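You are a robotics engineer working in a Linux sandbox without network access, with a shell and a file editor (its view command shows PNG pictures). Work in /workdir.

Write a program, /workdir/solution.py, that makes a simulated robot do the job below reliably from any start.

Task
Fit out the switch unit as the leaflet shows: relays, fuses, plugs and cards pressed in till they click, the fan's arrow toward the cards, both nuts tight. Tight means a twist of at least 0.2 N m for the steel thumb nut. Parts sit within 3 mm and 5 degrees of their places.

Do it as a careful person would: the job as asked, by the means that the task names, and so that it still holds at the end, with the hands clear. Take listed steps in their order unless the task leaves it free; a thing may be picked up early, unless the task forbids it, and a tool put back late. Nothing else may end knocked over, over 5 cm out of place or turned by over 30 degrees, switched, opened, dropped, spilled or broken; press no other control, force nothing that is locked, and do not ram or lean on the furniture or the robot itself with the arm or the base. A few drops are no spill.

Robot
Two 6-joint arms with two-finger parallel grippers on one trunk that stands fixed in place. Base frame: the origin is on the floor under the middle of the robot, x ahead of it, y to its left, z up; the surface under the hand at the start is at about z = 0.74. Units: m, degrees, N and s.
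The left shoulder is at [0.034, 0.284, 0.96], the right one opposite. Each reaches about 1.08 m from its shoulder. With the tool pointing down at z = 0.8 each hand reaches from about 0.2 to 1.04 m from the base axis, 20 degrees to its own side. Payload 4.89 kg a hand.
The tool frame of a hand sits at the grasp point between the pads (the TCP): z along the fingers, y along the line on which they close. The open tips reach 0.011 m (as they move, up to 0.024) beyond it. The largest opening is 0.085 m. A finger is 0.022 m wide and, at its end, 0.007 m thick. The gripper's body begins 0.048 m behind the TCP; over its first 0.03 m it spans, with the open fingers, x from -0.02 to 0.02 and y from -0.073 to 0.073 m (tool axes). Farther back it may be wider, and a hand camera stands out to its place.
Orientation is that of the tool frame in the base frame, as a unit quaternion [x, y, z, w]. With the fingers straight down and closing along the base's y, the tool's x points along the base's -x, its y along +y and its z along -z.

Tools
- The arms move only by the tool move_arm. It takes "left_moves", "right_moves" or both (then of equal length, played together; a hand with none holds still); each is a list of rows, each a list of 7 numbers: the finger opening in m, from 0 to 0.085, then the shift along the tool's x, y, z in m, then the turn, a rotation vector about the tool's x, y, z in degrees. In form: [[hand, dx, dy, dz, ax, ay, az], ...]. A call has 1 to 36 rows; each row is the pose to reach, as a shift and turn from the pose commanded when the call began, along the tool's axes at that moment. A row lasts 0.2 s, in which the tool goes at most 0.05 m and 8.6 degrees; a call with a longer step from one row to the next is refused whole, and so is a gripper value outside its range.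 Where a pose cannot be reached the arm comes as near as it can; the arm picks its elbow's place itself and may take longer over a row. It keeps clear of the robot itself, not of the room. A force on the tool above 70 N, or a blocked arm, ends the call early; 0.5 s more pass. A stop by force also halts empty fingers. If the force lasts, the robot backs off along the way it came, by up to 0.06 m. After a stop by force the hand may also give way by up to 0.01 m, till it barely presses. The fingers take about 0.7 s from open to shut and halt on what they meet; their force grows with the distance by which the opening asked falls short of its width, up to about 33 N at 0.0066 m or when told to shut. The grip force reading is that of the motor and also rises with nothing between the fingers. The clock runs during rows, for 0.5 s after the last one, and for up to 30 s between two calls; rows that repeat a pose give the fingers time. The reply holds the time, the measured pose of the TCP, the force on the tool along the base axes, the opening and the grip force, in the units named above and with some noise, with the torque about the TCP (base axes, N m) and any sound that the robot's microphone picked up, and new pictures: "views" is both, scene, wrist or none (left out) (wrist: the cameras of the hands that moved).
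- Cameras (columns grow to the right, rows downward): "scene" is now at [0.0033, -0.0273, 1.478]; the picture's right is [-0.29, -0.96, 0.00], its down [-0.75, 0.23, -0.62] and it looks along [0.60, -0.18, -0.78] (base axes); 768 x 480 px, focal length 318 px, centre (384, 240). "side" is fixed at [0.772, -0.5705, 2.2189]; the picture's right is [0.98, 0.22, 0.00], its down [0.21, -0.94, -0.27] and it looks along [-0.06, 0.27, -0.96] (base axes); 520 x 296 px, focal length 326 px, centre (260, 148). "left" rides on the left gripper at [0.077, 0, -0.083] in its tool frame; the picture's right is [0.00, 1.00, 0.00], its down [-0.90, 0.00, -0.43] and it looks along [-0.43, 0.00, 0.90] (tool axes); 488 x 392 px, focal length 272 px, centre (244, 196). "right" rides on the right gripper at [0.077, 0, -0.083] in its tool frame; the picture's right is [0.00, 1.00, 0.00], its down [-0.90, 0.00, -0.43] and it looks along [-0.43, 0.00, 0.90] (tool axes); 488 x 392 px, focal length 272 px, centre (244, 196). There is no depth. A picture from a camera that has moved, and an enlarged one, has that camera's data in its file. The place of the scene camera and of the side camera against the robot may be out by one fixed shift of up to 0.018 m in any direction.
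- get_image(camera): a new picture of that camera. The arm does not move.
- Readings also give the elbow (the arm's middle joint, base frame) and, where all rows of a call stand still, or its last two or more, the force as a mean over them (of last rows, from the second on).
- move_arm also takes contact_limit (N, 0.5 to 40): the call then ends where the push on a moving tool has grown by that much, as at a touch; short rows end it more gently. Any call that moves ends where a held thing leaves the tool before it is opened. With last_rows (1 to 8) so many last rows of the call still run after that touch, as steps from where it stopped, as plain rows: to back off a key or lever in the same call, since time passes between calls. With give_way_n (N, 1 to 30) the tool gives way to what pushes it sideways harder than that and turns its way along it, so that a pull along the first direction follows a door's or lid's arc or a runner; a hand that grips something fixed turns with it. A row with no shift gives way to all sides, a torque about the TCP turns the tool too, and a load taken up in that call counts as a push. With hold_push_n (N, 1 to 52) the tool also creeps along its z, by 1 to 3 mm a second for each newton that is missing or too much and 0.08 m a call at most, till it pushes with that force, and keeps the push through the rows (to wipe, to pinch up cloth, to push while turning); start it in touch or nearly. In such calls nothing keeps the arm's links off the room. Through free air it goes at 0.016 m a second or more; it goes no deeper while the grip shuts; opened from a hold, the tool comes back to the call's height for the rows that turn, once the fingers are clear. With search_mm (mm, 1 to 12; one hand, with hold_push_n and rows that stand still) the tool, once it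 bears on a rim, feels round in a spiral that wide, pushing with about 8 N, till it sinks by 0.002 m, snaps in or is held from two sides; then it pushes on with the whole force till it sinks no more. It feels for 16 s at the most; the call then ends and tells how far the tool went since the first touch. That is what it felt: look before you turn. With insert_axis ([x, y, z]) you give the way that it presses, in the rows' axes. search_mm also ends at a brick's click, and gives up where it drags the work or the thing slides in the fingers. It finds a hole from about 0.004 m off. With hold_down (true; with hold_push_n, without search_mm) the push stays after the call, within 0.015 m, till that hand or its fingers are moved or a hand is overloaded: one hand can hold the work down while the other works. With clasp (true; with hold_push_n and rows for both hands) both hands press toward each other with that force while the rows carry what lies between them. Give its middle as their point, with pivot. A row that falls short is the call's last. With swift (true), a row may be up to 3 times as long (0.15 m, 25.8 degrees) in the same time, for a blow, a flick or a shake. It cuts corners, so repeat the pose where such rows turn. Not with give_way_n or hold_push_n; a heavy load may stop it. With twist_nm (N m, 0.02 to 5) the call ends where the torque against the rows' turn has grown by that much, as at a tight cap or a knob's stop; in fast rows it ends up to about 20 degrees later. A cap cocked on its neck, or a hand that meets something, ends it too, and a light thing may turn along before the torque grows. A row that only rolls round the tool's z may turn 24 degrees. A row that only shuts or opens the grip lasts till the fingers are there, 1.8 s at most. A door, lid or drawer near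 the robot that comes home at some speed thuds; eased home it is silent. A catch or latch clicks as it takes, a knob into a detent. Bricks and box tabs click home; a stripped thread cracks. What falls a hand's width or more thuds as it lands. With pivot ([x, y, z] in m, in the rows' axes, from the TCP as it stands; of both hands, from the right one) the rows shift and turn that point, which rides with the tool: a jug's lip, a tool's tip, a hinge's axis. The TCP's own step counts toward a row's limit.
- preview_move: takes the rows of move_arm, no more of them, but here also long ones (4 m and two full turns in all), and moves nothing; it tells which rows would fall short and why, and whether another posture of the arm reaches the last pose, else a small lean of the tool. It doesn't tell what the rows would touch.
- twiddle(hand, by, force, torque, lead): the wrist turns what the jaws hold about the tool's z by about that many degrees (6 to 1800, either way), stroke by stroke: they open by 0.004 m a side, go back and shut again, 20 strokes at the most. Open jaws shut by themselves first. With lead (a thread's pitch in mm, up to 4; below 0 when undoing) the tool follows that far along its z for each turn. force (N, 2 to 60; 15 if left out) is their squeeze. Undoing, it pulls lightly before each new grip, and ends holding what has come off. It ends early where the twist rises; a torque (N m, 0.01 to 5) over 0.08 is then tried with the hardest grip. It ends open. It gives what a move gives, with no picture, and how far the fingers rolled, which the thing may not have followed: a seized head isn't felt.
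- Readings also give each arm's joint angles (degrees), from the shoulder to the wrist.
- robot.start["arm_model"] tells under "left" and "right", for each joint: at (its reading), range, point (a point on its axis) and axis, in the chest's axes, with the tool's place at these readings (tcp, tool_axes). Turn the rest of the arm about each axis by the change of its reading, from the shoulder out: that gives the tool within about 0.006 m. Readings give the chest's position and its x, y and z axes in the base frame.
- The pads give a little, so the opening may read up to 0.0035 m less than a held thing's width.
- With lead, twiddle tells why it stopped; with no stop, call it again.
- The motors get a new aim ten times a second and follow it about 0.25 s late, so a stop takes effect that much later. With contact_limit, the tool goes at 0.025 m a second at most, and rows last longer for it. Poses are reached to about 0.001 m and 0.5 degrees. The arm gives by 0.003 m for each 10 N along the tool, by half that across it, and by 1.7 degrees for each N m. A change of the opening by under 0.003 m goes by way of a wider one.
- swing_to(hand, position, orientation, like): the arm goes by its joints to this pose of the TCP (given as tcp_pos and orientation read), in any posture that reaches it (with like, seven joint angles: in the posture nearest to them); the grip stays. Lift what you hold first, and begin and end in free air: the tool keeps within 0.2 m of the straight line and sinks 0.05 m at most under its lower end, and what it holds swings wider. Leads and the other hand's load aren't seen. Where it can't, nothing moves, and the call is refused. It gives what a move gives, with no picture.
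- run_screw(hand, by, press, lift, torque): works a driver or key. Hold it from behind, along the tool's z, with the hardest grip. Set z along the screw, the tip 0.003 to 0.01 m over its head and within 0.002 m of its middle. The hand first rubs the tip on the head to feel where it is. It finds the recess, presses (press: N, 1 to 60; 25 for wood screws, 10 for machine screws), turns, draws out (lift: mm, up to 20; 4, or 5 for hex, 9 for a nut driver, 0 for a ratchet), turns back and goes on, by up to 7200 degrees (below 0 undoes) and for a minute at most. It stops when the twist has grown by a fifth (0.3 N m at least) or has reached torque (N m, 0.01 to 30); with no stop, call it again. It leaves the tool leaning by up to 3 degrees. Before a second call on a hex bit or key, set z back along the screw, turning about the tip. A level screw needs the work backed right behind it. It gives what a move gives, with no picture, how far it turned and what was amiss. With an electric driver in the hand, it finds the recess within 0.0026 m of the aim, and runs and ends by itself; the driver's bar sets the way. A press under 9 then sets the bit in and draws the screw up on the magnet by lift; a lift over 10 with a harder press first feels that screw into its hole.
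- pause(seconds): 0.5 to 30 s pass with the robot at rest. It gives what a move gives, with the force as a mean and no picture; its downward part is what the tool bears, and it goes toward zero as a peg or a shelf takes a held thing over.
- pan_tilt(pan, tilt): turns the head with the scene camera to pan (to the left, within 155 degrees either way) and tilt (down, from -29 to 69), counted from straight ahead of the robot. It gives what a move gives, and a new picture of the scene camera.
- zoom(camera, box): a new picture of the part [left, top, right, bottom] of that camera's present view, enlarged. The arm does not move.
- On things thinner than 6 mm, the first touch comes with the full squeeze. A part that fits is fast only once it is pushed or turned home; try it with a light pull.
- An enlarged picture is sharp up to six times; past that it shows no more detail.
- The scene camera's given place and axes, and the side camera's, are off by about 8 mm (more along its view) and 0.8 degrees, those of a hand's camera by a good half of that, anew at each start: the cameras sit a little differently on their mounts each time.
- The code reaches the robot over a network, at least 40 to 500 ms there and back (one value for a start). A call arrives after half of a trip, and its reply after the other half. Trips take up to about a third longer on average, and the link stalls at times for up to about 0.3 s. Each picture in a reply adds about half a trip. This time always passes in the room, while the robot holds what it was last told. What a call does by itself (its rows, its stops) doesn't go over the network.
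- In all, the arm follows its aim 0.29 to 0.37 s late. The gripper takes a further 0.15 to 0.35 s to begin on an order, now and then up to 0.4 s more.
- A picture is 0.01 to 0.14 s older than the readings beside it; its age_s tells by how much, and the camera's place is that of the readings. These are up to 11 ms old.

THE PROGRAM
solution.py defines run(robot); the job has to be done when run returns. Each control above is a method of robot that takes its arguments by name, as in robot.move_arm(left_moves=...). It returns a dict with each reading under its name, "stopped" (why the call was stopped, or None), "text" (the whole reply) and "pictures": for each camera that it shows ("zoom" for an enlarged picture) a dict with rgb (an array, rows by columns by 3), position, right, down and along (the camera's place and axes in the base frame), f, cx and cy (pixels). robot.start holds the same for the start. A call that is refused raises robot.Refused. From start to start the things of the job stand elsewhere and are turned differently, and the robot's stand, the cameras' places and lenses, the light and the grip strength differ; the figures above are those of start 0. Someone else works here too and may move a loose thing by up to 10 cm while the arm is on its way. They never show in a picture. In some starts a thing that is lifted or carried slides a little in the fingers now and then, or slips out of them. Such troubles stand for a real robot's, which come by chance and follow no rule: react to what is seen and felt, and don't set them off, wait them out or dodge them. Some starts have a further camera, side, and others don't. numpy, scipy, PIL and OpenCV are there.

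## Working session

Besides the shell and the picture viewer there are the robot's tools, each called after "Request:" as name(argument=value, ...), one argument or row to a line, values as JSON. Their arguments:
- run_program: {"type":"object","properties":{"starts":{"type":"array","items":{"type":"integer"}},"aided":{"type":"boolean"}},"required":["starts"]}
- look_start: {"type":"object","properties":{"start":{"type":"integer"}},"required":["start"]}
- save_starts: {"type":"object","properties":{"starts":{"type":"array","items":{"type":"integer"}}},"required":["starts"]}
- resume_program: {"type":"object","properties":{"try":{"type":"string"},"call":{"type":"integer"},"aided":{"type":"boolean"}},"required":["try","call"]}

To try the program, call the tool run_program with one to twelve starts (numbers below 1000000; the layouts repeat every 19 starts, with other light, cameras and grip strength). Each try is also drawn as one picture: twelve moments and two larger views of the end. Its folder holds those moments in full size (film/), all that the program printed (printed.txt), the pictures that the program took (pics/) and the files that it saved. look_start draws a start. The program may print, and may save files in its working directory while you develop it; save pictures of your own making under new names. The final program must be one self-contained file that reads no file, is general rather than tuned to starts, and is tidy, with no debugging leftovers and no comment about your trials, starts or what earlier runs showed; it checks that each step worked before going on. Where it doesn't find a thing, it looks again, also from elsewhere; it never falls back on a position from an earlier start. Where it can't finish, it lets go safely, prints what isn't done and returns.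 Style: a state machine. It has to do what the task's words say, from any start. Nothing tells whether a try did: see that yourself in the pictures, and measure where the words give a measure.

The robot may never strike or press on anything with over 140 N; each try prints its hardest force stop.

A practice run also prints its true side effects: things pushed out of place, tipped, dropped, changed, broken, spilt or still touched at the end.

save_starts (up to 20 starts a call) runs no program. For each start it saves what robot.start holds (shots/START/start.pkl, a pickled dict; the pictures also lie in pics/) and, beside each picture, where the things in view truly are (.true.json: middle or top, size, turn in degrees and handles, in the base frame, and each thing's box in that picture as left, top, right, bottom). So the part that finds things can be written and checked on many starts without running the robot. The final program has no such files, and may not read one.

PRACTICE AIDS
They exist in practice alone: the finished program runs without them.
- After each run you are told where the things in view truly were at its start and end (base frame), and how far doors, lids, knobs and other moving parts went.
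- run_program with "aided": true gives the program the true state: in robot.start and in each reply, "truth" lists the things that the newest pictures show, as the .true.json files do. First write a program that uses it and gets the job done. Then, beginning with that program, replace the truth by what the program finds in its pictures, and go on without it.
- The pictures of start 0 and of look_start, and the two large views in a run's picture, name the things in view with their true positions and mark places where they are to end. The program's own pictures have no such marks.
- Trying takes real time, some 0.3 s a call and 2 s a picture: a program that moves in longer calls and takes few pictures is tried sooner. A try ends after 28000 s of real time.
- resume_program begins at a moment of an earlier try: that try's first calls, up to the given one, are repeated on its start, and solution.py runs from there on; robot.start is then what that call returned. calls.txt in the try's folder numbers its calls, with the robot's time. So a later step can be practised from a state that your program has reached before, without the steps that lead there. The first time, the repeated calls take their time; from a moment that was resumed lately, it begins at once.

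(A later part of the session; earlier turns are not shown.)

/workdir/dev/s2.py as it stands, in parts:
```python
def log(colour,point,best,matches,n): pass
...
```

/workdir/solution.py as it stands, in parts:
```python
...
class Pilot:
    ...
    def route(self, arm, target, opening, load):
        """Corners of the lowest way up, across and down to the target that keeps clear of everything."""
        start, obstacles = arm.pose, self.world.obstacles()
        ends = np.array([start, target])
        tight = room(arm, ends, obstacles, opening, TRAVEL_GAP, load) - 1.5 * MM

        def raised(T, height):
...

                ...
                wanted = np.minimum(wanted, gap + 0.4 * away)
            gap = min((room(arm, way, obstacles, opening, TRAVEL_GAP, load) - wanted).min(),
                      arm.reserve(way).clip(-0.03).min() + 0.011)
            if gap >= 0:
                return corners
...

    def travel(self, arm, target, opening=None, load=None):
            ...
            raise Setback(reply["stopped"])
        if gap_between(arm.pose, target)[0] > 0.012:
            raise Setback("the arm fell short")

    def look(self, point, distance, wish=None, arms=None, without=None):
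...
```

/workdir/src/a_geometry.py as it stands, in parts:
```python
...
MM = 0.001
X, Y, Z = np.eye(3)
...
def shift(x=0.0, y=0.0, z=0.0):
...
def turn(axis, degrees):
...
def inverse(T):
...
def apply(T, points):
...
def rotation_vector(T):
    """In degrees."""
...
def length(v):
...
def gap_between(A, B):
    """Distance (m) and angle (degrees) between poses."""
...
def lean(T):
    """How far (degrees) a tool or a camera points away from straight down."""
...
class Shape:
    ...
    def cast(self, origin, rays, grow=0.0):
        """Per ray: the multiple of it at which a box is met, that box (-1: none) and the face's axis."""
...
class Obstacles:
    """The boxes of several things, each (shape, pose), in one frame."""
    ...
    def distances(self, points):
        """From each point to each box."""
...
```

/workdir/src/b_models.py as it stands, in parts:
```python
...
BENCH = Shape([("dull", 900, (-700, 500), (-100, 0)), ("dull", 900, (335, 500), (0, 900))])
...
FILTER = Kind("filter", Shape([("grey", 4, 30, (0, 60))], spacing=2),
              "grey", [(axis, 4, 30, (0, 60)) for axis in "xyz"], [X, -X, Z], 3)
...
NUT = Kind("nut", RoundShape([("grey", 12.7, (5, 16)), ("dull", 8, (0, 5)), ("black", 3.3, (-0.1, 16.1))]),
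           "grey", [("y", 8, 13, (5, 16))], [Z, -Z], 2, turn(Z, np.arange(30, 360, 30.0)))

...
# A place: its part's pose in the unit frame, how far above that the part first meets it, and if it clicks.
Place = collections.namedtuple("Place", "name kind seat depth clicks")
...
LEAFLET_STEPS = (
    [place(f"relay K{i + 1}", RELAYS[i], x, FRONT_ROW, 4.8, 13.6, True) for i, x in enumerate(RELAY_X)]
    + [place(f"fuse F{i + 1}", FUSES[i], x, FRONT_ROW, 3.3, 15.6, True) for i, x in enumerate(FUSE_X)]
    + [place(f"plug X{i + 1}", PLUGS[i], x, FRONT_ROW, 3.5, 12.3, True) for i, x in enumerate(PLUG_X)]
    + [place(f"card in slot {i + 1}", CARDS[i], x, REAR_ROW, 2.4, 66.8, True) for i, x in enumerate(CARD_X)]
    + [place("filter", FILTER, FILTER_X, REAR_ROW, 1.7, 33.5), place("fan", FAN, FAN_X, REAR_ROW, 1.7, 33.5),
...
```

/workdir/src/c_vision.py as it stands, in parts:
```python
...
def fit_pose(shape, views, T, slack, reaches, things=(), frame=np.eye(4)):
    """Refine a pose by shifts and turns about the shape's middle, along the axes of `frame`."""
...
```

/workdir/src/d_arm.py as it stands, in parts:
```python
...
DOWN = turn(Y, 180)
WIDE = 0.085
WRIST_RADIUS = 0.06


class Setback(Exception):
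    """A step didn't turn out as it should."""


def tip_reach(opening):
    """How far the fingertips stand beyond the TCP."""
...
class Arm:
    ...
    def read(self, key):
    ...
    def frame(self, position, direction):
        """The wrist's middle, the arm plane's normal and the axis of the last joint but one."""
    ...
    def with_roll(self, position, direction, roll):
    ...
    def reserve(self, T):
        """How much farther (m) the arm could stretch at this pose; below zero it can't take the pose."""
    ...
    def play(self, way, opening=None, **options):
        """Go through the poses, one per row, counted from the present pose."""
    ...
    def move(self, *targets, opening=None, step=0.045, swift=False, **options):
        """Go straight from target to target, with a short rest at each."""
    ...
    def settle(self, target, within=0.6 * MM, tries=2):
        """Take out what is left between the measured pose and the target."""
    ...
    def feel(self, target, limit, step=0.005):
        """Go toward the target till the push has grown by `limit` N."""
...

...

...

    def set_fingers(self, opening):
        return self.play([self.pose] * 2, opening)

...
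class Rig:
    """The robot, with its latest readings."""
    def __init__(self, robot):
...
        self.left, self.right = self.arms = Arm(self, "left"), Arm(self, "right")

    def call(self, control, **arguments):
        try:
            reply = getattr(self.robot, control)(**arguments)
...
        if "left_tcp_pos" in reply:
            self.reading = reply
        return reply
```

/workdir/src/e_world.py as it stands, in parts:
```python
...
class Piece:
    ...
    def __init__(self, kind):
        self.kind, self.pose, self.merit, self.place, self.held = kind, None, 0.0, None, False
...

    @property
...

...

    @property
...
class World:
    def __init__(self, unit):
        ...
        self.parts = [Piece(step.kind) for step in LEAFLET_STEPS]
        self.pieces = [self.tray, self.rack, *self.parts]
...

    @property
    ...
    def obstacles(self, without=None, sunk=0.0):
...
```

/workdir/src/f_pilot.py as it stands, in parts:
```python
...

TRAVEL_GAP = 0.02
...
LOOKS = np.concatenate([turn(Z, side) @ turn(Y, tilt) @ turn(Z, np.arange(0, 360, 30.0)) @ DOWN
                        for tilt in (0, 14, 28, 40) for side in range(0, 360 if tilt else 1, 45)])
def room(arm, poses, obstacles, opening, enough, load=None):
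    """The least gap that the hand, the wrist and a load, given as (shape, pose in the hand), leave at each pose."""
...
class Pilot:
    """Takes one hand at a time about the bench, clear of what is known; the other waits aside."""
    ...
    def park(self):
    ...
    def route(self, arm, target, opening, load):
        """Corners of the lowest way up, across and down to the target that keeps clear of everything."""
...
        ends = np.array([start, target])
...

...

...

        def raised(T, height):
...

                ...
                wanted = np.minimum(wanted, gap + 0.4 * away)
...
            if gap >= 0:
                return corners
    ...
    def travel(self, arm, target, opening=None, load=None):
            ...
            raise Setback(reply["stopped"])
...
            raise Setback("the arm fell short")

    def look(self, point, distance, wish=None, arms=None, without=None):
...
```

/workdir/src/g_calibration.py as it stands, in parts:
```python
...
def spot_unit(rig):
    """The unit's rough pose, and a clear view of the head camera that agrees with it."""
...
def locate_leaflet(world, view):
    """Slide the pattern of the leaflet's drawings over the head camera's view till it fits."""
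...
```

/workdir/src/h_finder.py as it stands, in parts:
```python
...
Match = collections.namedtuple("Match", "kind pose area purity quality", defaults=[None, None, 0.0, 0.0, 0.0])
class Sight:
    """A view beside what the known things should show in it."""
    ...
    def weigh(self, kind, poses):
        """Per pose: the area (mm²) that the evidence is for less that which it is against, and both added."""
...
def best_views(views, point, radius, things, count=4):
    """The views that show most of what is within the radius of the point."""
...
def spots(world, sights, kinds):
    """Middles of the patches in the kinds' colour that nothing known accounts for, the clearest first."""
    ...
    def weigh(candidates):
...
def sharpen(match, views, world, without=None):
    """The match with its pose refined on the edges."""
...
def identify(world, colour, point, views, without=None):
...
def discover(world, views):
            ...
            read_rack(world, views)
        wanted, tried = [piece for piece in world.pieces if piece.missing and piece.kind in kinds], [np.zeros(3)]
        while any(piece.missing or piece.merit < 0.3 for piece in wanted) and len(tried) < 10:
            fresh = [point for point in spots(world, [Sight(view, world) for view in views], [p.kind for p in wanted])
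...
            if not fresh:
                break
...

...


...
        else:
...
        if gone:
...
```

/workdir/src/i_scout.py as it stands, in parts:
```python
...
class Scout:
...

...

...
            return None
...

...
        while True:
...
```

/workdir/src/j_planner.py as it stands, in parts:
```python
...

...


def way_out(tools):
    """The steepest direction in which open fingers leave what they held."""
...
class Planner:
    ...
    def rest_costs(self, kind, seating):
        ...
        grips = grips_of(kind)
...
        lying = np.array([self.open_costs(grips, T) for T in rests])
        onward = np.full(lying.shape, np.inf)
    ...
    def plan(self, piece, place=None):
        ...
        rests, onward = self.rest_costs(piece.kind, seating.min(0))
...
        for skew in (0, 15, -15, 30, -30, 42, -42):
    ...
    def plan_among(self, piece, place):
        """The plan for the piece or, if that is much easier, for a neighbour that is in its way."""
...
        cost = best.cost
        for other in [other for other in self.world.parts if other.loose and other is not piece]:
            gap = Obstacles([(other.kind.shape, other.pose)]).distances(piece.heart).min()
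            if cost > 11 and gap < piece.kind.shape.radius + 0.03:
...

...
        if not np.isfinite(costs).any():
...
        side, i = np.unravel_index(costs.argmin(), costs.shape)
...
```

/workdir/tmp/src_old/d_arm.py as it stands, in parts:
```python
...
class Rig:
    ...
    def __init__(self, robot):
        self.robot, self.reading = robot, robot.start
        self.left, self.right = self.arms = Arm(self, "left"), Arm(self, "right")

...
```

```bash
cd /workdir && python3 - <<'E'
p='src/d_arm.py'; s=open(p).read()
s=s.replace('''        self.robot, self.reading = robot, robot.start
''','''        self.robot, self.reading, self.clicks = robot, robot.start, 0
''')
s=s.replace('''        reply = getattr(self.robot, control)(**arguments)
''','''        try:
            reply = getattr(self.robot, control)(**arguments)
        except self.robot.Refused as refusal:
            raise Setback(str(refusal)) from refusal
        self.clicks += any(sound in str(reply.get("heard")) for sound in ("snap", "click"))
''')
s=s.replace('''WRIST_RADIUS = 0.06

''','''WRIST_RADIUS = 0.06


class Setback(Exception):
    """A step didn't turn out as it should."""

''')
s=s.replace('''    def set_fingers(self, opening):
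''','''    def search(self, force, within_mm):
        """Feel round for the way in, and push straight down into it."""
        return self.play([self.pose] * 5, hold_push_n=force, search_mm=within_mm, insert_axis=(-self.pose[2, :3]).tolist())

    def spin(self, degrees, pivot, push):
        """Roll about the tool's z through a point of the tool frame, pushing lightly."""
        rows = [[self.opening, 0, 0, 0, 0, 0, angle] for angle in np.linspace(0, degrees, 11)[1:].tolist()]
        return self.rig.call("move_arm", **{self.name + "_moves": rows}, pivot=pivot.tolist(), hold_push_n=push)

    def set_fingers(self, opening):
''')
open(p,'w').write(s)

p='src/e_world.py'; s=open(p).read()
s=s.replace('''class Setback(Exception):
    """A step didn't turn out as it should."""


''','')
s=s.replace('''        self.kind, self.pose, self.merit, self.place, self.held = kind, None, 0.0, None, False
''','''        self.kind, self.pose, self.merit, self.place, self.held = kind, None, 0.0, None, False
        self.last_seen = None

    @property
    def heart(self):
        return apply(self.pose, self.kind.heart)

    def lose(self, near):
        self.pose, self.merit, self.place, self.held, self.last_seen = None, 0.0, None, False, near
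''')
s=s.replace('''        self.pieces = [self.tray, self.rack, *self.parts]
''','''        self.pieces = [self.tray, self.rack, *self.parts]
        self.decoys = collections.defaultdict(list)
''')
open(p,'w').write(s)

p='src/f_pilot.py'; s=open(p).read()
s=s.replace('''        start, obstacles = arm.pose, self.world.obstacles()
        ends = np.array([start, target])
        tight = room(arm, ends, obstacles, opening, TRAVEL_GAP, load) - 1.5 * MM
''','''        start = arm.pose
        ends = np.array([start, target])
        layers = self.world.obstacles(), Obstacles([(BENCH, shift(z=CLUTTER_HEIGHT) @ self.world.bench)])

        def gaps(poses):
            return np.array([room(arm, poses, obstacles, opening, TRAVEL_GAP, load) for obstacles in layers])

        tight = gaps(ends).T[..., None] - 1.5 * MM
''')
s=s.replace('''            gap = min((room(arm, way, obstacles, opening, TRAVEL_GAP, load) - wanted).min(),
                      arm.reserve(way).clip(-0.03).min() + 0.011)
''','''            gap = min((gaps(way) - wanted).min(), arm.reserve(way).clip(-0.022).min() + 0.011)
''')
s=s.replace("TRAVEL_GAP = 0.02\n","TRAVEL_GAP = 0.02\nCLUTTER_HEIGHT = 0.05\n")
s=s.replace('''        if gap_between(arm.pose, target)[0] > 0.012:
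            raise Setback("the arm fell short")
''','''        if length(arm.read("force")) > 10:
            raise Setback("the hand has met something")
        if gap_between(arm.pose, target)[0] > 0.025:
            raise Setback("the arm fell short")
''')
open(p,'w').write(s)

p='src/h_finder.py'; s=open(p).read()
s=s.replace('''        wanted, tried = [piece for piece in world.pieces if piece.missing and piece.kind in kinds], [np.zeros(3)]
        while any(piece.missing or piece.merit < 0.3 for piece in wanted) and len(tried) < 10:
            fresh = [point for point in spots(world, [Sight(view, world) for view in views], [p.kind for p in wanted])
                     if length(tried - point).min() > 0.008]
''','''        wanted, tried = [piece for piece in world.pieces if piece.missing and piece.kind in kinds], [np.zeros(3)]
        while any(piece.missing or piece.merit < 0.3 for piece in wanted) and len(tried) < 10:
            fresh = [point for point in spots(world, [Sight(view, world) for view in views], [p.kind for p in wanted])
                     if length(tried + world.decoys[kinds[0].colour] - point).min() > 0.012]
''')
s+='''

def purity_at(kind, T, sights):
    """From -1 to 1: how clearly the colours in the sights speak against the part at this pose, or for it."""
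    net, total = sum((sight.weigh(kind, T[None])[:, 0] for sight in sights), np.zeros(2))
    return net / (total + 30)


def forget_absent(world, views):
    """Count as missing the loose pieces that the views don't show where they were."""
    for piece in [piece for piece in world.pieces if piece.loose]:
        if piece.kind is FILTER and piece.pose[2, 2] > 0.99:
            gone = world.rack.missing
        else:
            seen = best_views(views, piece.heart, 0.5 * piece.kind.shape.radius, world.things(piece))
            gone = purity_at(piece.kind, piece.pose, [Sight(view, world, piece) for view in seen]) < -0.1
        if gone:
            piece.lose(piece.heart)
'''
open(p,'w').write(s)

p='src/i_scout.py'; s=open(p).read()
s+='''
    def refresh(self, distance, near=None, radius=np.inf):
        """Look the bench over again, or a part of it, and take in what has changed."""
        views = list(self.sweep(distance, near=near, radius=radius))
        forget_absent(self.world, views)
        discover(self.world, views)

    def inspect(self, piece):
        """Settle from two close-ups what lies where the piece was seen, and just how. Returns them if it is the piece."""
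        world, kind, point = self.world, piece.kind, piece.heart
        views = [self.close_up(piece)]
        views.append(self.close_up(piece, unlike=views))
        match = identify(world, kind.colour, point, views, piece)
        if kind is FILTER and piece.pose[2, 2] > 0.99:
            match = max(match, sharpen(Match(FILTER, piece.pose, 1.0, 0.6), views, world, piece), key=merit)
        log("inspect", piece, match)
        if not merit(match):
            world.decoys[kind.colour].append(point)
            piece.lose(point)
            return None
        owner = piece if match.kind is kind else min(
            (other for other in world.pieces if other.kind is match.kind and other.place is None), key=lambda p: p.merit)
        piece.pose, piece.merit, piece.last_seen = owner.pose, 0.0, point
        owner.pose, owner.merit = match.pose, 1.0
        return views if owner is piece else None
'''
open(p,'w').write(s)

p='src/j_planner.py'; s=open(p).read()
s=s.replace("best, heart = Plan(np.inf, piece), apply(piece.pose, piece.kind.heart)","best, heart = Plan(np.inf, piece), piece.heart")
s=s.replace("best, middle = self.plan(piece, place), apply(piece.pose, piece.kind.heart)","best = self.plan(piece, place)")
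s=s.replace(".distances(middle).min()",".distances(piece.heart).min()")
s+='''
    def pressing(self, piece):
        """The hand, and its pose, whose shut fingertips rest best on top of a fitted part."""
        starts = np.array([(0, 0, 0.2), (0, 4 * MM, 0.2)])
        tops = starts - [Z * piece.kind.shape.cast(start, -Z[None])[0] for start in starts]
        turns = np.concatenate([turn(Z, np.arange(0, 360, 90.0)) @ turn(axis, tilt) @ DOWN
                                for axis, tilt in ((X, 0), (X, 15), (X, -15), (Y, 15), (Y, -15))])
        poses = (pose(tops)[:, None] @ turns @ shift(z=-tip_reach(0))).reshape(-1, 4, 4)
        costs = self.costs_at(Grips(poses, np.zeros(len(poses)), None), shift(z=4 * MM) @ piece.pose,
                              lean(poses) / 10, self.world.obstacles(), (0, MM))[0]
        costs = costs + [[arm is not self.pilot.active] for arm in self.arms]
        if not np.isfinite(costs).any():
            raise Setback("no way to press the part")
        side, i = np.unravel_index(costs.argmin(), costs.shape)
        return self.arms[side], piece.pose @ poses[i]
'''
open(p,'w').write(s)
E
cat > src/k_hands.py <<'E'


# ---------------------------------------------------------------- handling a part

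NUT_TORQUE = 0.3
NUT_PITCH = 1.0
HOME = 1.2 * MM
SLIDES = np.array([shift(x * MM, 0, z * MM) @ turn(Y, angle)
                   for x in range(-8, 9, 2) for z in range(-4, 13, 2) for angle in range(-24, 25, 6)])


def back_out(arm, distance):
    """Draw the hand out from among things, as far as it can reach."""
    way = way_out(arm.pose)
    while distance > 0.02 and arm.reserve(pose(way * distance) @ arm.pose) < -0.008:
        distance -= 0.01
    return arm.move(pose(way * distance) @ arm.pose, step=0.02)


class Hold:
    """A piece on its way in one hand, following a plan. `held` is its pose in the tool frame."""

    def __init__(self, pilot, plan):
        self.pilot, self.world, self.plan = pilot, pilot.world, plan
        self.arm, self.piece, self.kind, self.held = plan.arm, plan.piece, plan.piece.kind, plan.held

    @property
    def pose(self):
        return self.arm.pose @ self.held

    @property
    def firm(self):
        return -0.004 < self.arm.width - self.plan.width < 0.008

    def check(self, reply):
        if not self.firm or "left the tool" in str(reply["stopped"]):
            raise Setback(f"the {self.kind.name} has slipped out")

    def picture(self, T):
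        return self.arm.picture(apply(T, self.kind.shape.middle), 2.2 * self.kind.shape.radius + 0.02)

    def take(self, views):
        """Make sure from above that the piece is still where the views showed it, then grip and lift it."""
        arm, piece, shape, tool = self.arm, self.piece, self.kind.shape, self.plan.tool
        self.pilot.travel(arm, pose(way_out(tool) * HOVER) @ tool, self.plan.opening)
        view = self.picture(piece.pose)
        seen, quality = fit_pose(shape, [view], piece.pose, (3, 3, 0.01, 0.01, 0.01, 4), (0.004, 0.002, 1.2 * MM),
                                 self.world.things(piece))
        moved = length(apply(seen, shape.middle) - apply(piece.pose, shape.middle))
        purity = purity_at(self.kind, piece.pose, [Sight(view, self.world, piece)])
        log("hover", piece, seen, quality, purity)
        if moved > 3 * MM or quality + max(purity, -0.1) < 0.25:
            raise Setback(f"the {self.kind.name} is not where it was")
        better = sharpen(Match(self.kind, piece.pose), [*views, view], self.world, piece).pose
        tool = better @ inverse(piece.pose) @ tool
        above = pose(way_out(tool) * 0.012) @ tool
        arm.settle(pose(way_out(tool) * HOVER) @ tool, MM, 1)
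        if arm.feel(above, 4)["stopped"] or arm.feel(tool, 3, 0.003)["stopped"] and gap_between(arm.pose, tool)[0] > 2 * MM:
            raise Setback("the fingers have met something")
        miss = inverse(arm.pose) @ tool
        self.held = shift(miss[0, 3], 0, miss[2, 3]) @ turn(Y, rotation_vector(miss)[1]) @ self.held
        arm.set_fingers(0)
        log("gripped", self)
        if not self.firm:
            raise Setback(f"the fingers have missed the {self.kind.name}")
        piece.pose, piece.held = None, True
        self.check(back_out(arm, HOVER))

    def measure(self):
        """See how the piece lies between the pads; it can only have slid or turned in their plane."""
        view, shape = self.picture(self.pose), self.kind.shape
        things, sight = self.world.things(), Sight(view, self.world)
        pads = shift(z=tip_reach(self.plan.width) - 0.008)
        starts = view.tool @ pads @ SLIDES @ inverse(pads) @ self.held
        starts = starts[np.argsort(-sight.weigh(self.kind, starts)[0])[:4]]
        same, quality = fit_pose(shape, [view], view.tool @ self.held, (0.7, 0.3, 0.4, 0.3, 2, 0.3),
                                 (2.5 * MM, 1.2 * MM), things, view.tool)
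        slid, rival = max((fit_pose(shape, [view], T, (2, 0.3, 2, 0.3, 5, 0.3), (3 * MM, 1.5 * MM, MM), things, view.tool)
                           for T in [same, *starts]), key=lambda result: result[1])
        log("measure", self, same, quality, slid, rival)
        if max(quality, rival) < 0.15:
            raise Setback(f"the {self.kind.name} can't be made out in the hand")
        self.held = inverse(view.tool) @ (slid if rival > 1.15 * quality + 0.02 else same)

    def carry(self, T):
        try:
            self.pilot.travel(self.arm, T @ inverse(self.held), load=(self.kind.shape, self.held))
        finally:
            self.check(self.arm.rig.reading)

    def line_up(self, T):
        """Bring the piece exactly to a pose in free air."""
        self.carry(shift(z=0.012) @ T)
        self.measure()
        self.check(self.arm.move(T @ inverse(self.held)))
        self.arm.settle(T @ inverse(self.held), 0.4 * MM, 3)

    def lower(self, T, limit, step):
        """Sink the piece straight to the height of a pose, or till it meets the limit (N). Returns the height left."""
        self.check(self.arm.feel(shift(z=T[2, 3] - self.pose[2, 3]) @ self.arm.pose, limit, step))
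        return self.pose[2, 3] - T[2, 3]

    def insert(self, place, seat):
        """Lower the piece into its place, feeling for the way in, and press it home. False if it stays out."""
        arm, force = self.arm, 24 if place.clicks else 10
        self.line_up(shift(z=place.depth + 5 * MM) @ seat)
        log("lined up", self, seat)
        for _ in range(3):
            before = self.pose[2, 3] - seat[2, 3]
            left = self.lower(shift(z=-2 * MM) @ seat, 6, 0.003) - 2 * MM
            log("lowered", self, seat)
            if left > HOME:
                self.check(arm.search(min(force, 18), 3))
                left = self.pose[2, 3] - seat[2, 3]
                log("searched", self, seat)
            if left < HOME or left > before - MM:
                break
        if left > max(place.depth - 2.5 * MM, 4 * MM):
            return False
        left = self.lower(shift(z=-0.01) @ seat, force, 1.2 * MM) - 0.01
        log("pressed", self, seat)
        return left < 6 * MM

    def start_nut(self, place, seat):
        """Set the nut on its stud and turn it till a light pull shows that the thread has caught."""
        arm, stud = self.arm, shift(z=place.depth) @ seat
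        tool = arm.with_roll(stud[:3, 3], -Z, 160.0)
        tool = pose(stud[:3, 3] - apply(tool, self.held[:3, 3])) @ tool
        self.line_up(shift(z=4 * MM) @ tool @ self.held)
        log("lined up", self, seat)
        self.lower(shift(z=-5 * MM) @ stud, 2, 1.5 * MM)
        log("lowered", self, seat)
        self.check(arm.play([arm.pose] * 5, hold_push_n=3))
        for _ in range(2):
            self.check(arm.spin(160, self.held[:3, 3], 3))
            log("spun", self, seat)
        arm.move(arm.pose)
        height = self.pose[2, 3]
        pulled = arm.feel(shift(z=4 * MM) @ arm.pose, 4, 0.7 * MM)["stopped"]
        log("pulled", self, seat)
        return bool(pulled) and self.firm and self.pose[2, 3] < height + 2 * MM

    def set_down(self, spot):
        self.carry(shift(z=0.025) @ spot)
        self.lower(shift(z=-0.012) @ spot, 2.5, 0.003)
        self.release(self.plan.width + 0.014)
        back_out(self.arm, HOVER)

    def release(self, opening):
        self.piece.pose, self.piece.held = self.pose, False
        self.arm.set_fingers(opening)


def tighten(arm):
    """Run down the nut between the open fingers. True once it takes the torque."""
    for _ in range(5):
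        reply = arm.rig.call("twiddle", hand=arm.name, by=900, force=15, torque=NUT_TORQUE, lead=NUT_PITCH)
        arm.opening = arm.width
        log("twiddled", arm, reply)
        if reply["stopped"]:
            return "torque asked for" in reply["stopped"]
    return False


def press(pilot, arm, tool, force):
    """Press on a part with shut fingertips, which touch it at this pose of the tool."""
    pilot.travel(arm, shift(z=0.02) @ tool, 0.0)
    arm.settle(shift(z=0.02) @ tool)
    arm.feel(shift(z=-0.003) @ tool, 3, 0.003)
    log("touched", arm, tool)
    arm.feel(shift(z=-0.02) @ arm.pose, force, 1.2 * MM)
    log("tip pressed", arm, tool)
    back_out(arm, 0.04)
E
cat > src/l_job.py <<'E'


# ---------------------------------------------------------------- the job

MOST_SETBACKS = 10
# Ever wider searches for a missing part: the camera's distance, and the radius round where it was last seen.
SEARCHES = ((0.22, 0.15), (0.26, 0.35), (0.28, np.inf), (0.22, np.inf))


class Job:
    """The state machine. Each state is a method that returns the next state, or None at the end."""

    def __init__(self, robot):
        self.rig = Rig(robot)
        self.world = self.pilot = self.scout = self.planner = None
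        self.place = self.piece = self.plan = self.hold = self.views = None
        self.setbacks, self.searches, self.presses = collections.Counter(), 0, 0
        self.clicked = self.checked = False

    def run(self):
        state = self.calibrate
        while state is not None:
            log("state", self, state)
            try:
                state = state()
            except Setback as setback:
                print(f"{self.place.name if self.place else 'setting up'}: {setback}")
                self.setbacks[self.place] += 1
                state = self.recover if self.setbacks[self.place] <= MOST_SETBACKS else self.finish

    def undone(self):
        done = [piece.place.name for piece in self.world.parts if piece.place] if self.world else []
        return [place for place in LEAFLET_STEPS if place.name not in done]

    # -- looking

    def calibrate(self):
        unit, head_view = spot_unit(self.rig)
        self.world = World(unit)
        locate_leaflet(self.world, head_view)
        self.pilot = Pilot(self.rig, self.world)
        self.scout, self.planner = Scout(self.pilot), Planner(self.pilot)
        self.views = calibrate(self.pilot)
        return self.survey

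    def survey(self):
        discover(self.world, self.views + list(self.scout.sweep(0.28, self.views)))
        self.views = None
        log("surveyed", self)
        return self.select

    def select(self):
        """Take up the leaflet's next step, with the nearest piece of the right kind."""
        if not self.undone():
            return self.finish if self.checked else self.review
        if self.place is not self.undone()[0]:
            self.place, self.searches, self.planner.failures = self.undone()[0], 0, []
        pieces = [piece for piece in self.world.parts if piece.kind is self.place.kind and piece.place is None]
        seat = apply(self.world.unit @ self.place.seat, np.zeros(3))
        self.piece = min(pieces, key=lambda piece: length(piece.heart - seat) - piece.merit if piece.loose else 9)
        return self.inspect if self.piece.loose else self.search

    def search(self):
        near = self.piece.last_seen
        if near is None:
            self.searches = max(self.searches, 2)
        if self.searches >= len(SEARCHES):
            self.searches = 0
            self.world.decoys.clear()
            self.setbacks[self.place] += MOST_SETBACKS // 3
            raise Setback(f"the {self.piece.kind.name} is nowhere to be seen")
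        distance, radius = SEARCHES[self.searches]
        self.searches += 1
        self.scout.refresh(distance, near, radius)
        return self.select

    def inspect(self):
        self.views = self.scout.inspect(self.piece)
        return self.choose_grip if self.views else self.select

    # -- handling

    def choose_grip(self):
        for_place = self.piece.kind is self.place.kind
        self.plan = self.planner.plan_among(self.piece, self.place) if for_place else self.planner.plan(self.piece)
        log("plan", self)
        if self.plan.arm is None:
            raise Setback(f"no grip reaches the {self.piece.kind.name}")
        if self.plan.piece is not self.piece:
            self.piece = self.plan.piece
            return self.inspect
        return self.grip

    def grip(self):
        self.hold = Hold(self.pilot, self.plan)
        self.planner.failures.append((self.plan.arm, self.plan.tool))
        self.hold.take(self.views)
        self.planner.failures.pop()
        self.searches = 0
        self.hold.measure()
        return self.insert if self.plan.rest is None else self.set_down

    def set_down(self):
        """Put the piece on the bench: as planned, or else on the rest that it is nearest to."""
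        hold, kind, rest = self.hold, self.piece.kind, self.plan.rest
        if rest is None:
            rests = steady_rests(kind, self.world.level)
            rest = rests[lean(rests @ inverse(hold.held)).argmin()]
        hold.set_down(self.planner.free_spot(self.plan, rest, hold.held, self.place if kind is self.place.kind else None))
        return self.select

    def insert(self):
        hold, place, clicks = self.hold, self.place, self.rig.clicks
        seat, opening = self.planner.fitting(self.plan, place, hold.held)
        if seat is None:
            raise Setback(f"the {place.kind.name} sits badly in the hand")
        for _ in range(2):
            if hold.start_nut(place, seat) if place.kind is NUT else hold.insert(place, seat):
                break
            hold.check(back_out(hold.arm, place.depth + 0.015 + seat[2, 3] - hold.pose[2, 3]))
        else:
            raise Setback(f"the {place.kind.name} won't go in")
        hold.release(0.036 if place.kind is NUT else opening)
        self.piece.pose, self.piece.place = seat, place
        self.clicked, self.presses = self.rig.clicks > clicks, 0
        if place.kind is NUT:
            return self.tighten
        back_out(hold.arm, HOVER)
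        return self.verify

    def tighten(self):
        self.clicked = tighten(self.pilot.active)
        back_out(self.pilot.active, HOVER)
        return self.verify

    def press(self):
        clicks = self.rig.clicks
        press(self.pilot, *self.planner.pressing(self.piece), 34 if self.piece.place.clicks else 12)
        self.clicked, self.presses = self.clicked or self.rig.clicks > clicks, self.presses + 1
        return self.verify

    # -- checking

    def verify(self):
        """See that the piece sits in its place; press it if it is proud, or hasn't been heard to click."""
        piece, place = self.piece, self.piece.place
        proud = self.scout.standing(piece)
        if proud is not None and proud < HOME and (self.clicked or self.presses or not place.clicks):
            return self.select
        if proud is not None and self.presses < 2 and piece.kind is not NUT:
            return self.press
        piece.place = None
        raise Setback(f"the {piece.kind.name} doesn't sit in its place")

    def review(self):
        """Look at every fitted part once more."""
        self.checked = True
        return self.select

    # -- troubles and the end

    def recover(self):
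        """Get the hand clear and empty, then carry on from what there is to see."""
        arm = self.pilot.active if self.pilot else None
        if arm is None or self.place is None:
            return self.calibrate if self.views is None or arm is None else self.survey
        holding = self.piece.held and self.hold.firm
        if self.piece.held and not holding:
            self.piece.lose(arm.pose[:3, 3] * (1, 1, 0) + Z * self.world.level)
        elif not holding and arm.opening == 0 and arm.width > 2 * MM:
            arm.set_fingers(arm.width + 0.008)
        back_out(arm, HOVER)
        if holding:
            return self.set_down
        if self.piece.loose:
            self.scout.refresh(0.22, self.piece.heart, 0.13)
        return self.select

    def finish(self):
        """Let go of what is held, take the hands clear and tell what is left to do."""
        for step in (self.let_go, lambda: self.pilot and self.pilot.park()):
            try:
                step()
            except Setback as setback:
                print(f"finishing: {setback}")
        left = [place.name for place in self.undone()]
        print("not done: " + ", ".join(left) if left else "the unit is fitted out")

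    def let_go(self):
        if self.piece and self.piece.held and self.hold.firm:
            self.set_down()


def run(robot):
    Job(robot).run()
E
python3 - <<'E'
p='/workdir/src/j_planner.py'; s=open(p).read()
s=s.replace('''        rests = (shift(z=self.world.level) @ kind.rests[:kind.steady, None] @ kind.twins[:4]).reshape(-1, 4, 4)
''','''        rests = steady_rests(kind, self.world.level)
''')
s=s.replace('''def way_out(tools):''','''def steady_rests(kind, level):
    return (shift(z=level) @ kind.rests[:kind.steady, None] @ kind.twins[:4]).reshape(-1, 4, 4)


def way_out(tools):''')
open(p,'w').write(s)
p='/workdir/src/i_scout.py'; s=open(p).read()
s+='''
    def standing(self, piece):
        """How far a fitted piece stands above its seat; None if it isn't in its place."""
        shape, things = piece.kind.shape, self.world.things(piece)
        views = [self.pilot.active.picture(apply(piece.pose, shape.middle), 2.2 * shape.radius + 0.02)]
        while True:
            T, quality = max((fit_pose(shape, views, shift(z=up * MM) @ piece.pose, (0.4, 0.4, 2, 1.5, 1.5, 1.5),
                                       (3 * MM, 1.5 * MM, MM), things) for up in (0, 3, 7)), key=lambda result: result[1])
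            offset = apply(T, shape.middle) - apply(piece.pose, shape.middle)
            there = quality > 0.25 and length(offset[:2]) < 2 * MM and gap_between(T, piece.pose)[1] < 4
            log("standing", piece, offset, T, quality, views)
            if there and abs(offset[2]) < HOME or len(views) == 3:
                return offset[2] if there else None
            views.append(self.close_up(piece, unlike=views))
'''
open(p,'w').write(s)
p='/workdir/src/k_hands.py'; s=open(p).read()
s=s.replace("HOME = 1.2 * MM\n","")
open(p,'w').write(s)
p='/workdir/src/b_models.py'; s=open(p).read()
s=s.replace("# A place: its part's pose","# A part is home when it stands less than this above its seat.\nHOME = 1.2 * MM\n# A place: its part's pose")
open(p,'w').write(s)
E
```

```text
(no output)
```

```bash
cd /workdir && df -h . | tail -1; du -sh runs/012_start20/*; ls runs/012_start20/pics | head -8; ls runs/012_start20/pics | wc -l; head -8 runs/012_start20/calls.txt; python3 - <<'E'
import pickle,cv2,numpy as np,glob
L=pickle.load(open('/workdir/runs/012_start20/rec.pkl','rb'))
print([(i,n,list(r['pictures'])) for i,(n,k,r) in enumerate(L) if r['pictures']][:5],sum(len(r['pictures']) for n,k,r in L))
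print(L[-1][2]['truth'][:2] if isinstance(L[-1][2]['truth'],list) else L[-1][2]['truth'].keys())
print(L[-2][2].get('truth') and len(L[-2][2]['truth']))
E
```

```text
/dev/vda        252G  2.5G   79G   3% /
8.0K	runs/012_start20/cal.pkl
4.0K	runs/012_start20/calls.txt
2.5M	runs/012_start20/film
1.4M	runs/012_start20/film.png
16M	runs/012_start20/pics
4.0K	runs/012_start20/printed.txt
16M	runs/012_start20/rec.pkl
72K	runs/012_start20/solution.py
000_left.json
000_left.png
000_right.json
000_right.png
000_scene.json
000_scene.png
000_side.json
000_side.png
140
1 2.3 s move_arm
2 6.1 s move_arm
3 6.3 s get_image
4 10.0 s move_arm
5 10.1 s get_image
6 10.4 s get_image
7 14.3 s move_arm
8 14.5 s get_image
[(0, 'start', ['scene', 'right', 'left', 'side']), (3, 'get_image', ['scene']), (5, 'get_image', ['left']), (6, 'get_image', ['left']), (8, 'get_image', ['left'])] 70
[{'name': 'black fan cassette', 'centre': [0.465, 0.067, 0.77], 'size': [0.025, 0.06, 0.06], 'yaw': -35.0, 'tilt': 0, 'foot_top_z': [0.74, 0.8]}, {'name': 'grey air filter', 'centre': [0.75, -0.194, 0.774], 'size': [0.008, 0.06, 0.06], 'yaw': -93.0, 'tilt': 0, 'foot_top_z': [0.744, 0.804]}]
16
```

Request:
run_program(
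  starts=[4,20,11,17],
  aided=true,
)

```text
start 4: the program crashed; ended at 335 s after 179 calls; force stops 0; side effects: none; picture: runs/013_start4/film.png
truly, at the start (base frame, m): black fan cassette middle [0.728, -0.496, 0.77], turned -135.0 degrees; grey air filter middle [0.832, -0.385, 0.774], turned -90.0 degrees; blue retaining bar middle [0.692, -0.336, 0.745], turned -89.0 degrees; orange relay middle [0.867, 0.207, 0.763], turned -5.0 degrees; blue relay middle [0.637, 0.094, 0.763], turned 60.0 degrees; orange relay middle [0.941, 0.163, 0.763], turned -139.0 degrees; blue relay middle [0.588, 0.416, 0.763], turned 179.0 degrees; orange blade fuse middle [0.553, 0.038, 0.744], turned 24.0 degrees; red blade fuse middle [0.643, 0.409, 0.744], turned 152.0 degrees; yellow blade fuse middle [0.796, 0.202, 0.744], turned -88.0 degrees; blue blade fuse middle [0.636, 0.264, 0.744], turned 2.0 degrees; long link plug middle [0.896, 0.341, 0.758], turned -32.0 degrees; short link plug middle [0.572, 0.16, 0.758], turned -119.0 degrees; medium link plug middle [0.893, 0.409, 0.758], turned 30.0 degrees; red plug-in card middle [0.832, -0.312, 0.789], turned -90.0 degrees; white plug-in card middle [0.832, -0.349, 0.789], turned -90.0 degrees
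truly, at the end (base frame, m): black fan cassette middle [0.728, -0.496, 0.77], turned -135.0 degrees; grey air filter middle [0.832, -0.385, 0.774], turned -90.0 degrees; blue retaining bar middle [0.692, -0.336, 0.745], turned -89.0 degrees; orange relay middle [0.698, 0.154, 0.799], turned -90.0 degrees; blue relay middle [0.697, 0.116, 0.799], turned -90.0 degrees; orange relay middle [0.696, 0.078, 0.799], turned -90.0 degrees; blue relay middle [0.697, 0.04, 0.799], turned -90.0 degrees; orange blade fuse middle [0.55, -0.028, 0.744], turned 22.0 degrees; red blade fuse middle [0.643, 0.409, 0.744], turned 152.0 degrees; yellow blade fuse middle [0.796, 0.202, 0.744], turned -88.0 degrees; blue blade fuse middle [0.636, 0.264, 0.744], turned 2.0 degrees; long link plug middle [0.896, 0.341, 0.758], turned -32.0 degrees; short link plug middle [0.572, 0.16, 0.758], turned -119.0 degrees; red plug-in card middle [0.832, -0.312, 0.789], turned -90.0 degrees; white plug-in card middle [0.832, -0.349, 0.789], turned -90.0 degrees; yellow plug-in card middle [0.832, -0.238, 0.789], turned -90.0 degrees
fuse F1: the orange fuse is not where it was
Traceback (most recent call last):
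  File "solution.py", line 1860, in run
    state = state()
  File "solution.py", line 1933, in grip
    self.hold.take(self.views)
    ~~~~~~~~~~~~~~^^^^^^^^^^^^
  File "solution.py", line 1715, in take
    raise Setback(f"the {self.kind.name} is not where it was")
<run_path>.Setback: the orange fuse is not where it was

During handling of the above exception, another exception occurred:

Traceback (most recent call last):
  File "solution.py", line 2106, in run
    try: _job_run(_Rec(robot))
         ~~~~~~~~^^^^^^^^^^^^^
  File "solution.py", line 2031, in run
    Job(robot).run()
    ~~~~~~~~~~~~~~^^
  File "solution.py", line 1864, in run
    self.setbacks[self.place] += 1
    ~~~~~~~~~~~~~^^^^^^^^^^^^
TypeError: unhashable type: 'numpy.ndarray'

start 20: the program crashed; ended at 404 s after 216 calls; force stops 0; side effects: none; picture: runs/013_start20/film.png
truly, at the start (base frame, m): black fan cassette middle [0.465, 0.067, 0.77], turned -35.0 degrees; grey air filter middle [0.75, -0.194, 0.774], turned -93.0 degrees; blue retaining bar middle [0.637, -0.077, 0.745], turned -93.0 degrees; orange relay middle [0.436, 0.484, 0.763], turned -141.0 degrees; blue relay middle [0.879, 0.556, 0.763], turned 27.0 degrees; orange relay middle [0.535, 0.57, 0.763], turned -81.0 degrees; blue relay middle [0.559, 0.203, 0.763], turned 47.0 degrees; orange blade fuse middle [0.54, 0.649, 0.744], turned 74.0 degrees; red blade fuse middle [0.829, 0.367, 0.744], turned 153.0 degrees; yellow blade fuse middle [0.572, 0.344, 0.744], turned 63.0 degrees; blue blade fuse middle [0.705, 0.689, 0.744], turned 4.0 degrees; long link plug middle [0.788, 0.457, 0.758], turned 131.0 degrees; short link plug middle [0.873, 0.509, 0.758], turned 153.0 degrees;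 medium link plug middle [0.577, 0.464, 0.758], turned 101.0 degrees; red plug-in card middle [0.754, -0.121, 0.789], turned -93.0 degrees; white plug-in card middle [0.752, -0.158, 0.789], turned -93.0 degrees
truly, at the end (base frame, m): black fan cassette middle [0.465, 0.067, 0.77], turned -35.0 degrees; grey air filter middle [0.75, -0.194, 0.774], turned -93.0 degrees; blue retaining bar middle [0.637, -0.077, 0.745], turned -93.0 degrees; orange relay middle [0.647, 0.328, 0.799], turned -90.0 degrees; blue relay middle [0.647, 0.365, 0.799], turned -90.0 degrees; orange relay middle [0.647, 0.404, 0.799], turned -90.0 degrees; blue relay middle [0.648, 0.29, 0.799], turned -90.0 degrees; orange blade fuse middle [0.647, 0.253, 0.791], turned 90.0 degrees; red blade fuse middle [0.649, 0.214, 0.785], turned -90.0 degrees; yellow blade fuse middle [0.572, 0.344, 0.744], turned 63.0 degrees; long link plug middle [0.788, 0.457, 0.758], turned 131.0 degrees; short link plug middle [0.873, 0.509, 0.758], turned 153.0 degrees; medium link plug middle [0.577, 0.464, 0.758], turned 101.0 degrees; red plug-in card middle [0.754, -0.121, 0.789], turned -93.0 degrees; white plug-in card middle [0.752, -0.158, 0.789], turned -93.0 degrees; yellow plug-in card middle [0.758, -0.047, 0.789], turned -93.0 degrees
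fuse F2: the red fuse doesn't sit in its place
Traceback (most recent call last):
  File "solution.py", line 1860, in run
    state = state()
  File "solution.py", line 1989, in verify
    raise Setback(f"the {piece.kind.name} doesn't sit in its place")
<run_path>.Setback: the red fuse doesn't sit in its place

During handling of the above exception, another exception occurred:

Traceback (most recent call last):
  File "solution.py", line 2106, in run
    try: _job_run(_Rec(robot))
         ~~~~~~~~^^^^^^^^^^^^^
  File "solution.py", line 2031, in run
    Job(robot).run()
    ~~~~~~~~~~~~~~^^
  File "solution.py", line 1864, in run
    self.setbacks[self.place] += 1
    ~~~~~~~~~~~~~^^^^^^^^^^^^
TypeError: unhashable type: 'numpy.ndarray'

start 11: the program crashed; ended at 567 s after 299 calls; force stops 0; side effects: none; picture: runs/013_start11/film.png
truly, at the start (base frame, m): black fan cassette middle [0.473, -0.107, 0.77], turned 58.0 degrees; grey air filter middle [0.711, -0.369, 0.774], turned -97.0 degrees; blue retaining bar middle [0.438, -0.427, 0.745], turned -11.0 degrees; orange relay middle [0.849, 0.239, 0.763], turned -143.0 degrees; blue relay middle [0.468, 0.264, 0.763], turned -163.0 degrees; orange relay middle [0.581, 0.448, 0.763], turned -116.0 degrees; blue relay middle [0.446, 0.207, 0.763], turned -56.0 degrees; orange blade fuse middle [0.478, 0.016, 0.744], turned 40.0 degrees; red blade fuse middle [0.669, 0.203, 0.747], turned -149.0 degrees; yellow blade fuse middle [0.843, 0.337, 0.744], turned -112.0 degrees; blue blade fuse middle [0.582, 0.202, 0.744], turned -18.0 degrees; long link plug middle [0.878, 0.155, 0.758], turned 52.0 degrees; short link plug middle [0.418, 0.07, 0.758], turned 10.0 degrees; medium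 link plug middle [0.451, 0.359, 0.758], turned -166.0 degrees; red plug-in card middle [0.72, -0.296, 0.789], turned -97.0 degrees; white plug-in card middle [0.716, -0.333, 0.789], turned -97.0 degrees
truly, at the end (base frame, m): black fan cassette middle [0.473, -0.107, 0.77], turned 58.0 degrees; grey air filter middle [0.711, -0.369, 0.774], turned -97.0 degrees; blue retaining bar middle [0.438, -0.427, 0.745], turned -11.0 degrees; orange relay middle [0.596, 0.078, 0.799], turned -90.0 degrees; blue relay middle [0.597, 0.116, 0.799], turned -90.0 degrees; orange relay middle [0.597, 0.154, 0.799], turned -90.0 degrees; blue relay middle [0.596, 0.04, 0.799], turned -90.0 degrees; orange blade fuse middle [0.597, 0.003, 0.79], turned 90.0 degrees; red blade fuse middle [0.597, -0.022, 0.79], turned 90.0 degrees; yellow blade fuse middle [0.597, -0.047, 0.79], turned 90.0 degrees; blue blade fuse middle [0.598, -0.072, 0.791], turned 90.0 degrees; long link plug middle [0.878, 0.155, 0.758], turned 52.0 degrees; short link plug middle [0.418, 0.07, 0.758], turned 10.0 degrees; medium link plug middle [0.451, 0.359, 0.758], turned -166.0 degrees; red plug-in card middle [0.72, -0.296, 0.789], turned -97.0 degrees; white plug-in card middle [0.716, -0.333, 0.789], turned -97.0 degrees
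plug X1: no free way for the hand
Traceback (most recent call last):
  File "solution.py", line 1860, in run
    state = state()
  File "solution.py", line 1933, in grip
    self.hold.take(self.views)
    ~~~~~~~~~~~~~~^^^^^^^^^^^^
  File "solution.py", line 1707, in take
    self.pilot.travel(arm, pose(way_out(tool) * HOVER) @ tool, self.plan.opening)
    ~~~~~~~~~~~~~~~~~^^^^^^^^^^^^^^^^^^^^^^^^^^^^^^^^^^^^^^^^^^^^^^^^^^^^^^^^^^^^
  File "solution.py", line 980, in travel
    reply = arm.move(*self.route(arm, target, widest, load), opening=opening, swift=load is None)
                      ~~~~~~~~~~^^^^^^^^^^^^^^^^^^^^^^^^^^^
  File "solution.py", line 972, in route
    raise Setback("no free way for the hand")
<run_path>.Setback: no free way for the hand

During handling of the above exception, another exception occurred:

Traceback (most recent call last):
  File "solution.py", line 2106, in run
    try: _job_run(_Rec(robot))
         ~~~~~~~~^^^^^^^^^^^^^
  File "solution.py", line 2031, in run
    Job(robot).run()
    ~~~~~~~~~~~~~~^^
  File "solution.py", line 1864, in run
    self.setbacks[self.place] += 1
    ~~~~~~~~~~~~~^^^^^^^^^^^^
TypeError: unhashable type: 'numpy.ndarray'

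start 17: the program crashed; ended at 382 s after 195 calls; force stops 0; side effects: none; picture: runs/013_start17/film.png
truly, at the start (base frame, m): black fan cassette middle [0.647, -0.196, 0.77], turned -113.0 degrees; grey air filter middle [0.808, -0.421, 0.774], turned -93.0 degrees; blue retaining bar middle [0.657, -0.422, 0.745], turned -91.0 degrees; orange relay middle [0.827, 0.196, 0.763], turned 71.0 degrees; blue relay middle [0.613, 0.302, 0.763], turned 141.0 degrees; orange relay middle [0.994, 0.392, 0.763], turned 104.0 degrees; blue relay middle [0.985, 0.208, 0.763], turned 89.0 degrees; red blade fuse middle [0.737, 0.452, 0.744], turned 77.0 degrees; yellow blade fuse middle [0.574, 0.116, 0.744], turned -95.0 degrees; blue blade fuse middle [0.617, 0.199, 0.744], turned -172.0 degrees; long link plug middle [0.504, 0.401, 0.758], turned 123.0 degrees; short link plug middle [0.644, 0.098, 0.758], turned 121.0 degrees; medium link plug middle [0.63, 0.147, 0.758], turned 180.0 degrees; red plug-in card middle [0.812, -0.347, 0.789], turned -93.0 degrees; white plug-in card middle [0.81, -0.384, 0.789], turned -93.0 degrees; yellow plug-in card middle [0.817, -0.273, 0.789], turned -93.0 degrees
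truly, at the end (base frame, m): black fan cassette middle [0.647, -0.196, 0.77], turned -113.0 degrees; grey air filter middle [0.808, -0.421, 0.774], turned -93.0 degrees; blue retaining bar middle [0.657, -0.422, 0.745], turned -91.0 degrees; orange relay middle [0.697, 0.154, 0.799], turned -90.0 degrees; blue relay middle [0.697, 0.116, 0.799], turned -90.0 degrees; orange relay middle [0.697, 0.078, 0.799], turned -90.0 degrees; blue relay middle [0.697, 0.04, 0.799], turned -90.0 degrees; orange blade fuse middle [0.912, 0.14, 0.744], turned -159.0 degrees; red blade fuse middle [0.737, 0.452, 0.744], turned 77.0 degrees; yellow blade fuse middle [0.574, 0.116, 0.744], turned -95.0 degrees; blue blade fuse middle [0.617, 0.199, 0.744], turned -172.0 degrees; long link plug middle [0.504, 0.401, 0.758], turned 123.0 degrees; short link plug middle [0.644, 0.098, 0.758], turned 121.0 degrees; medium link plug middle [0.63, 0.147, 0.758], turned 180.0 degrees; red plug-in card middle [0.812, -0.347, 0.789], turned -93.0 degrees; white plug-in card middle [0.81, -0.384, 0.789], turned -93.0 degrees
fuse F1: the orange fuse is not where it was
Traceback (most recent call last):
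  File "solution.py", line 1860, in run
    state = state()
  File "solution.py", line 1933, in grip
    self.hold.take(self.views)
    ~~~~~~~~~~~~~~^^^^^^^^^^^^
  File "solution.py", line 1715, in take
    raise Setback(f"the {self.kind.name} is not where it was")
<run_path>.Setback: the orange fuse is not where it was

During handling of the above exception, another exception occurred:

Traceback (most recent call last):
  File "solution.py", line 2106, in run
    try: _job_run(_Rec(robot))
         ~~~~~~~~^^^^^^^^^^^^^
  File "solution.py", line 2031, in run
    Job(robot).run()
    ~~~~~~~~~~~~~~^^
  File "solution.py", line 1864, in run
    self.setbacks[self.place] += 1
    ~~~~~~~~~~~~~^^^^^^^^^^^^
TypeError: unhashable type: 'numpy.ndarray'
```

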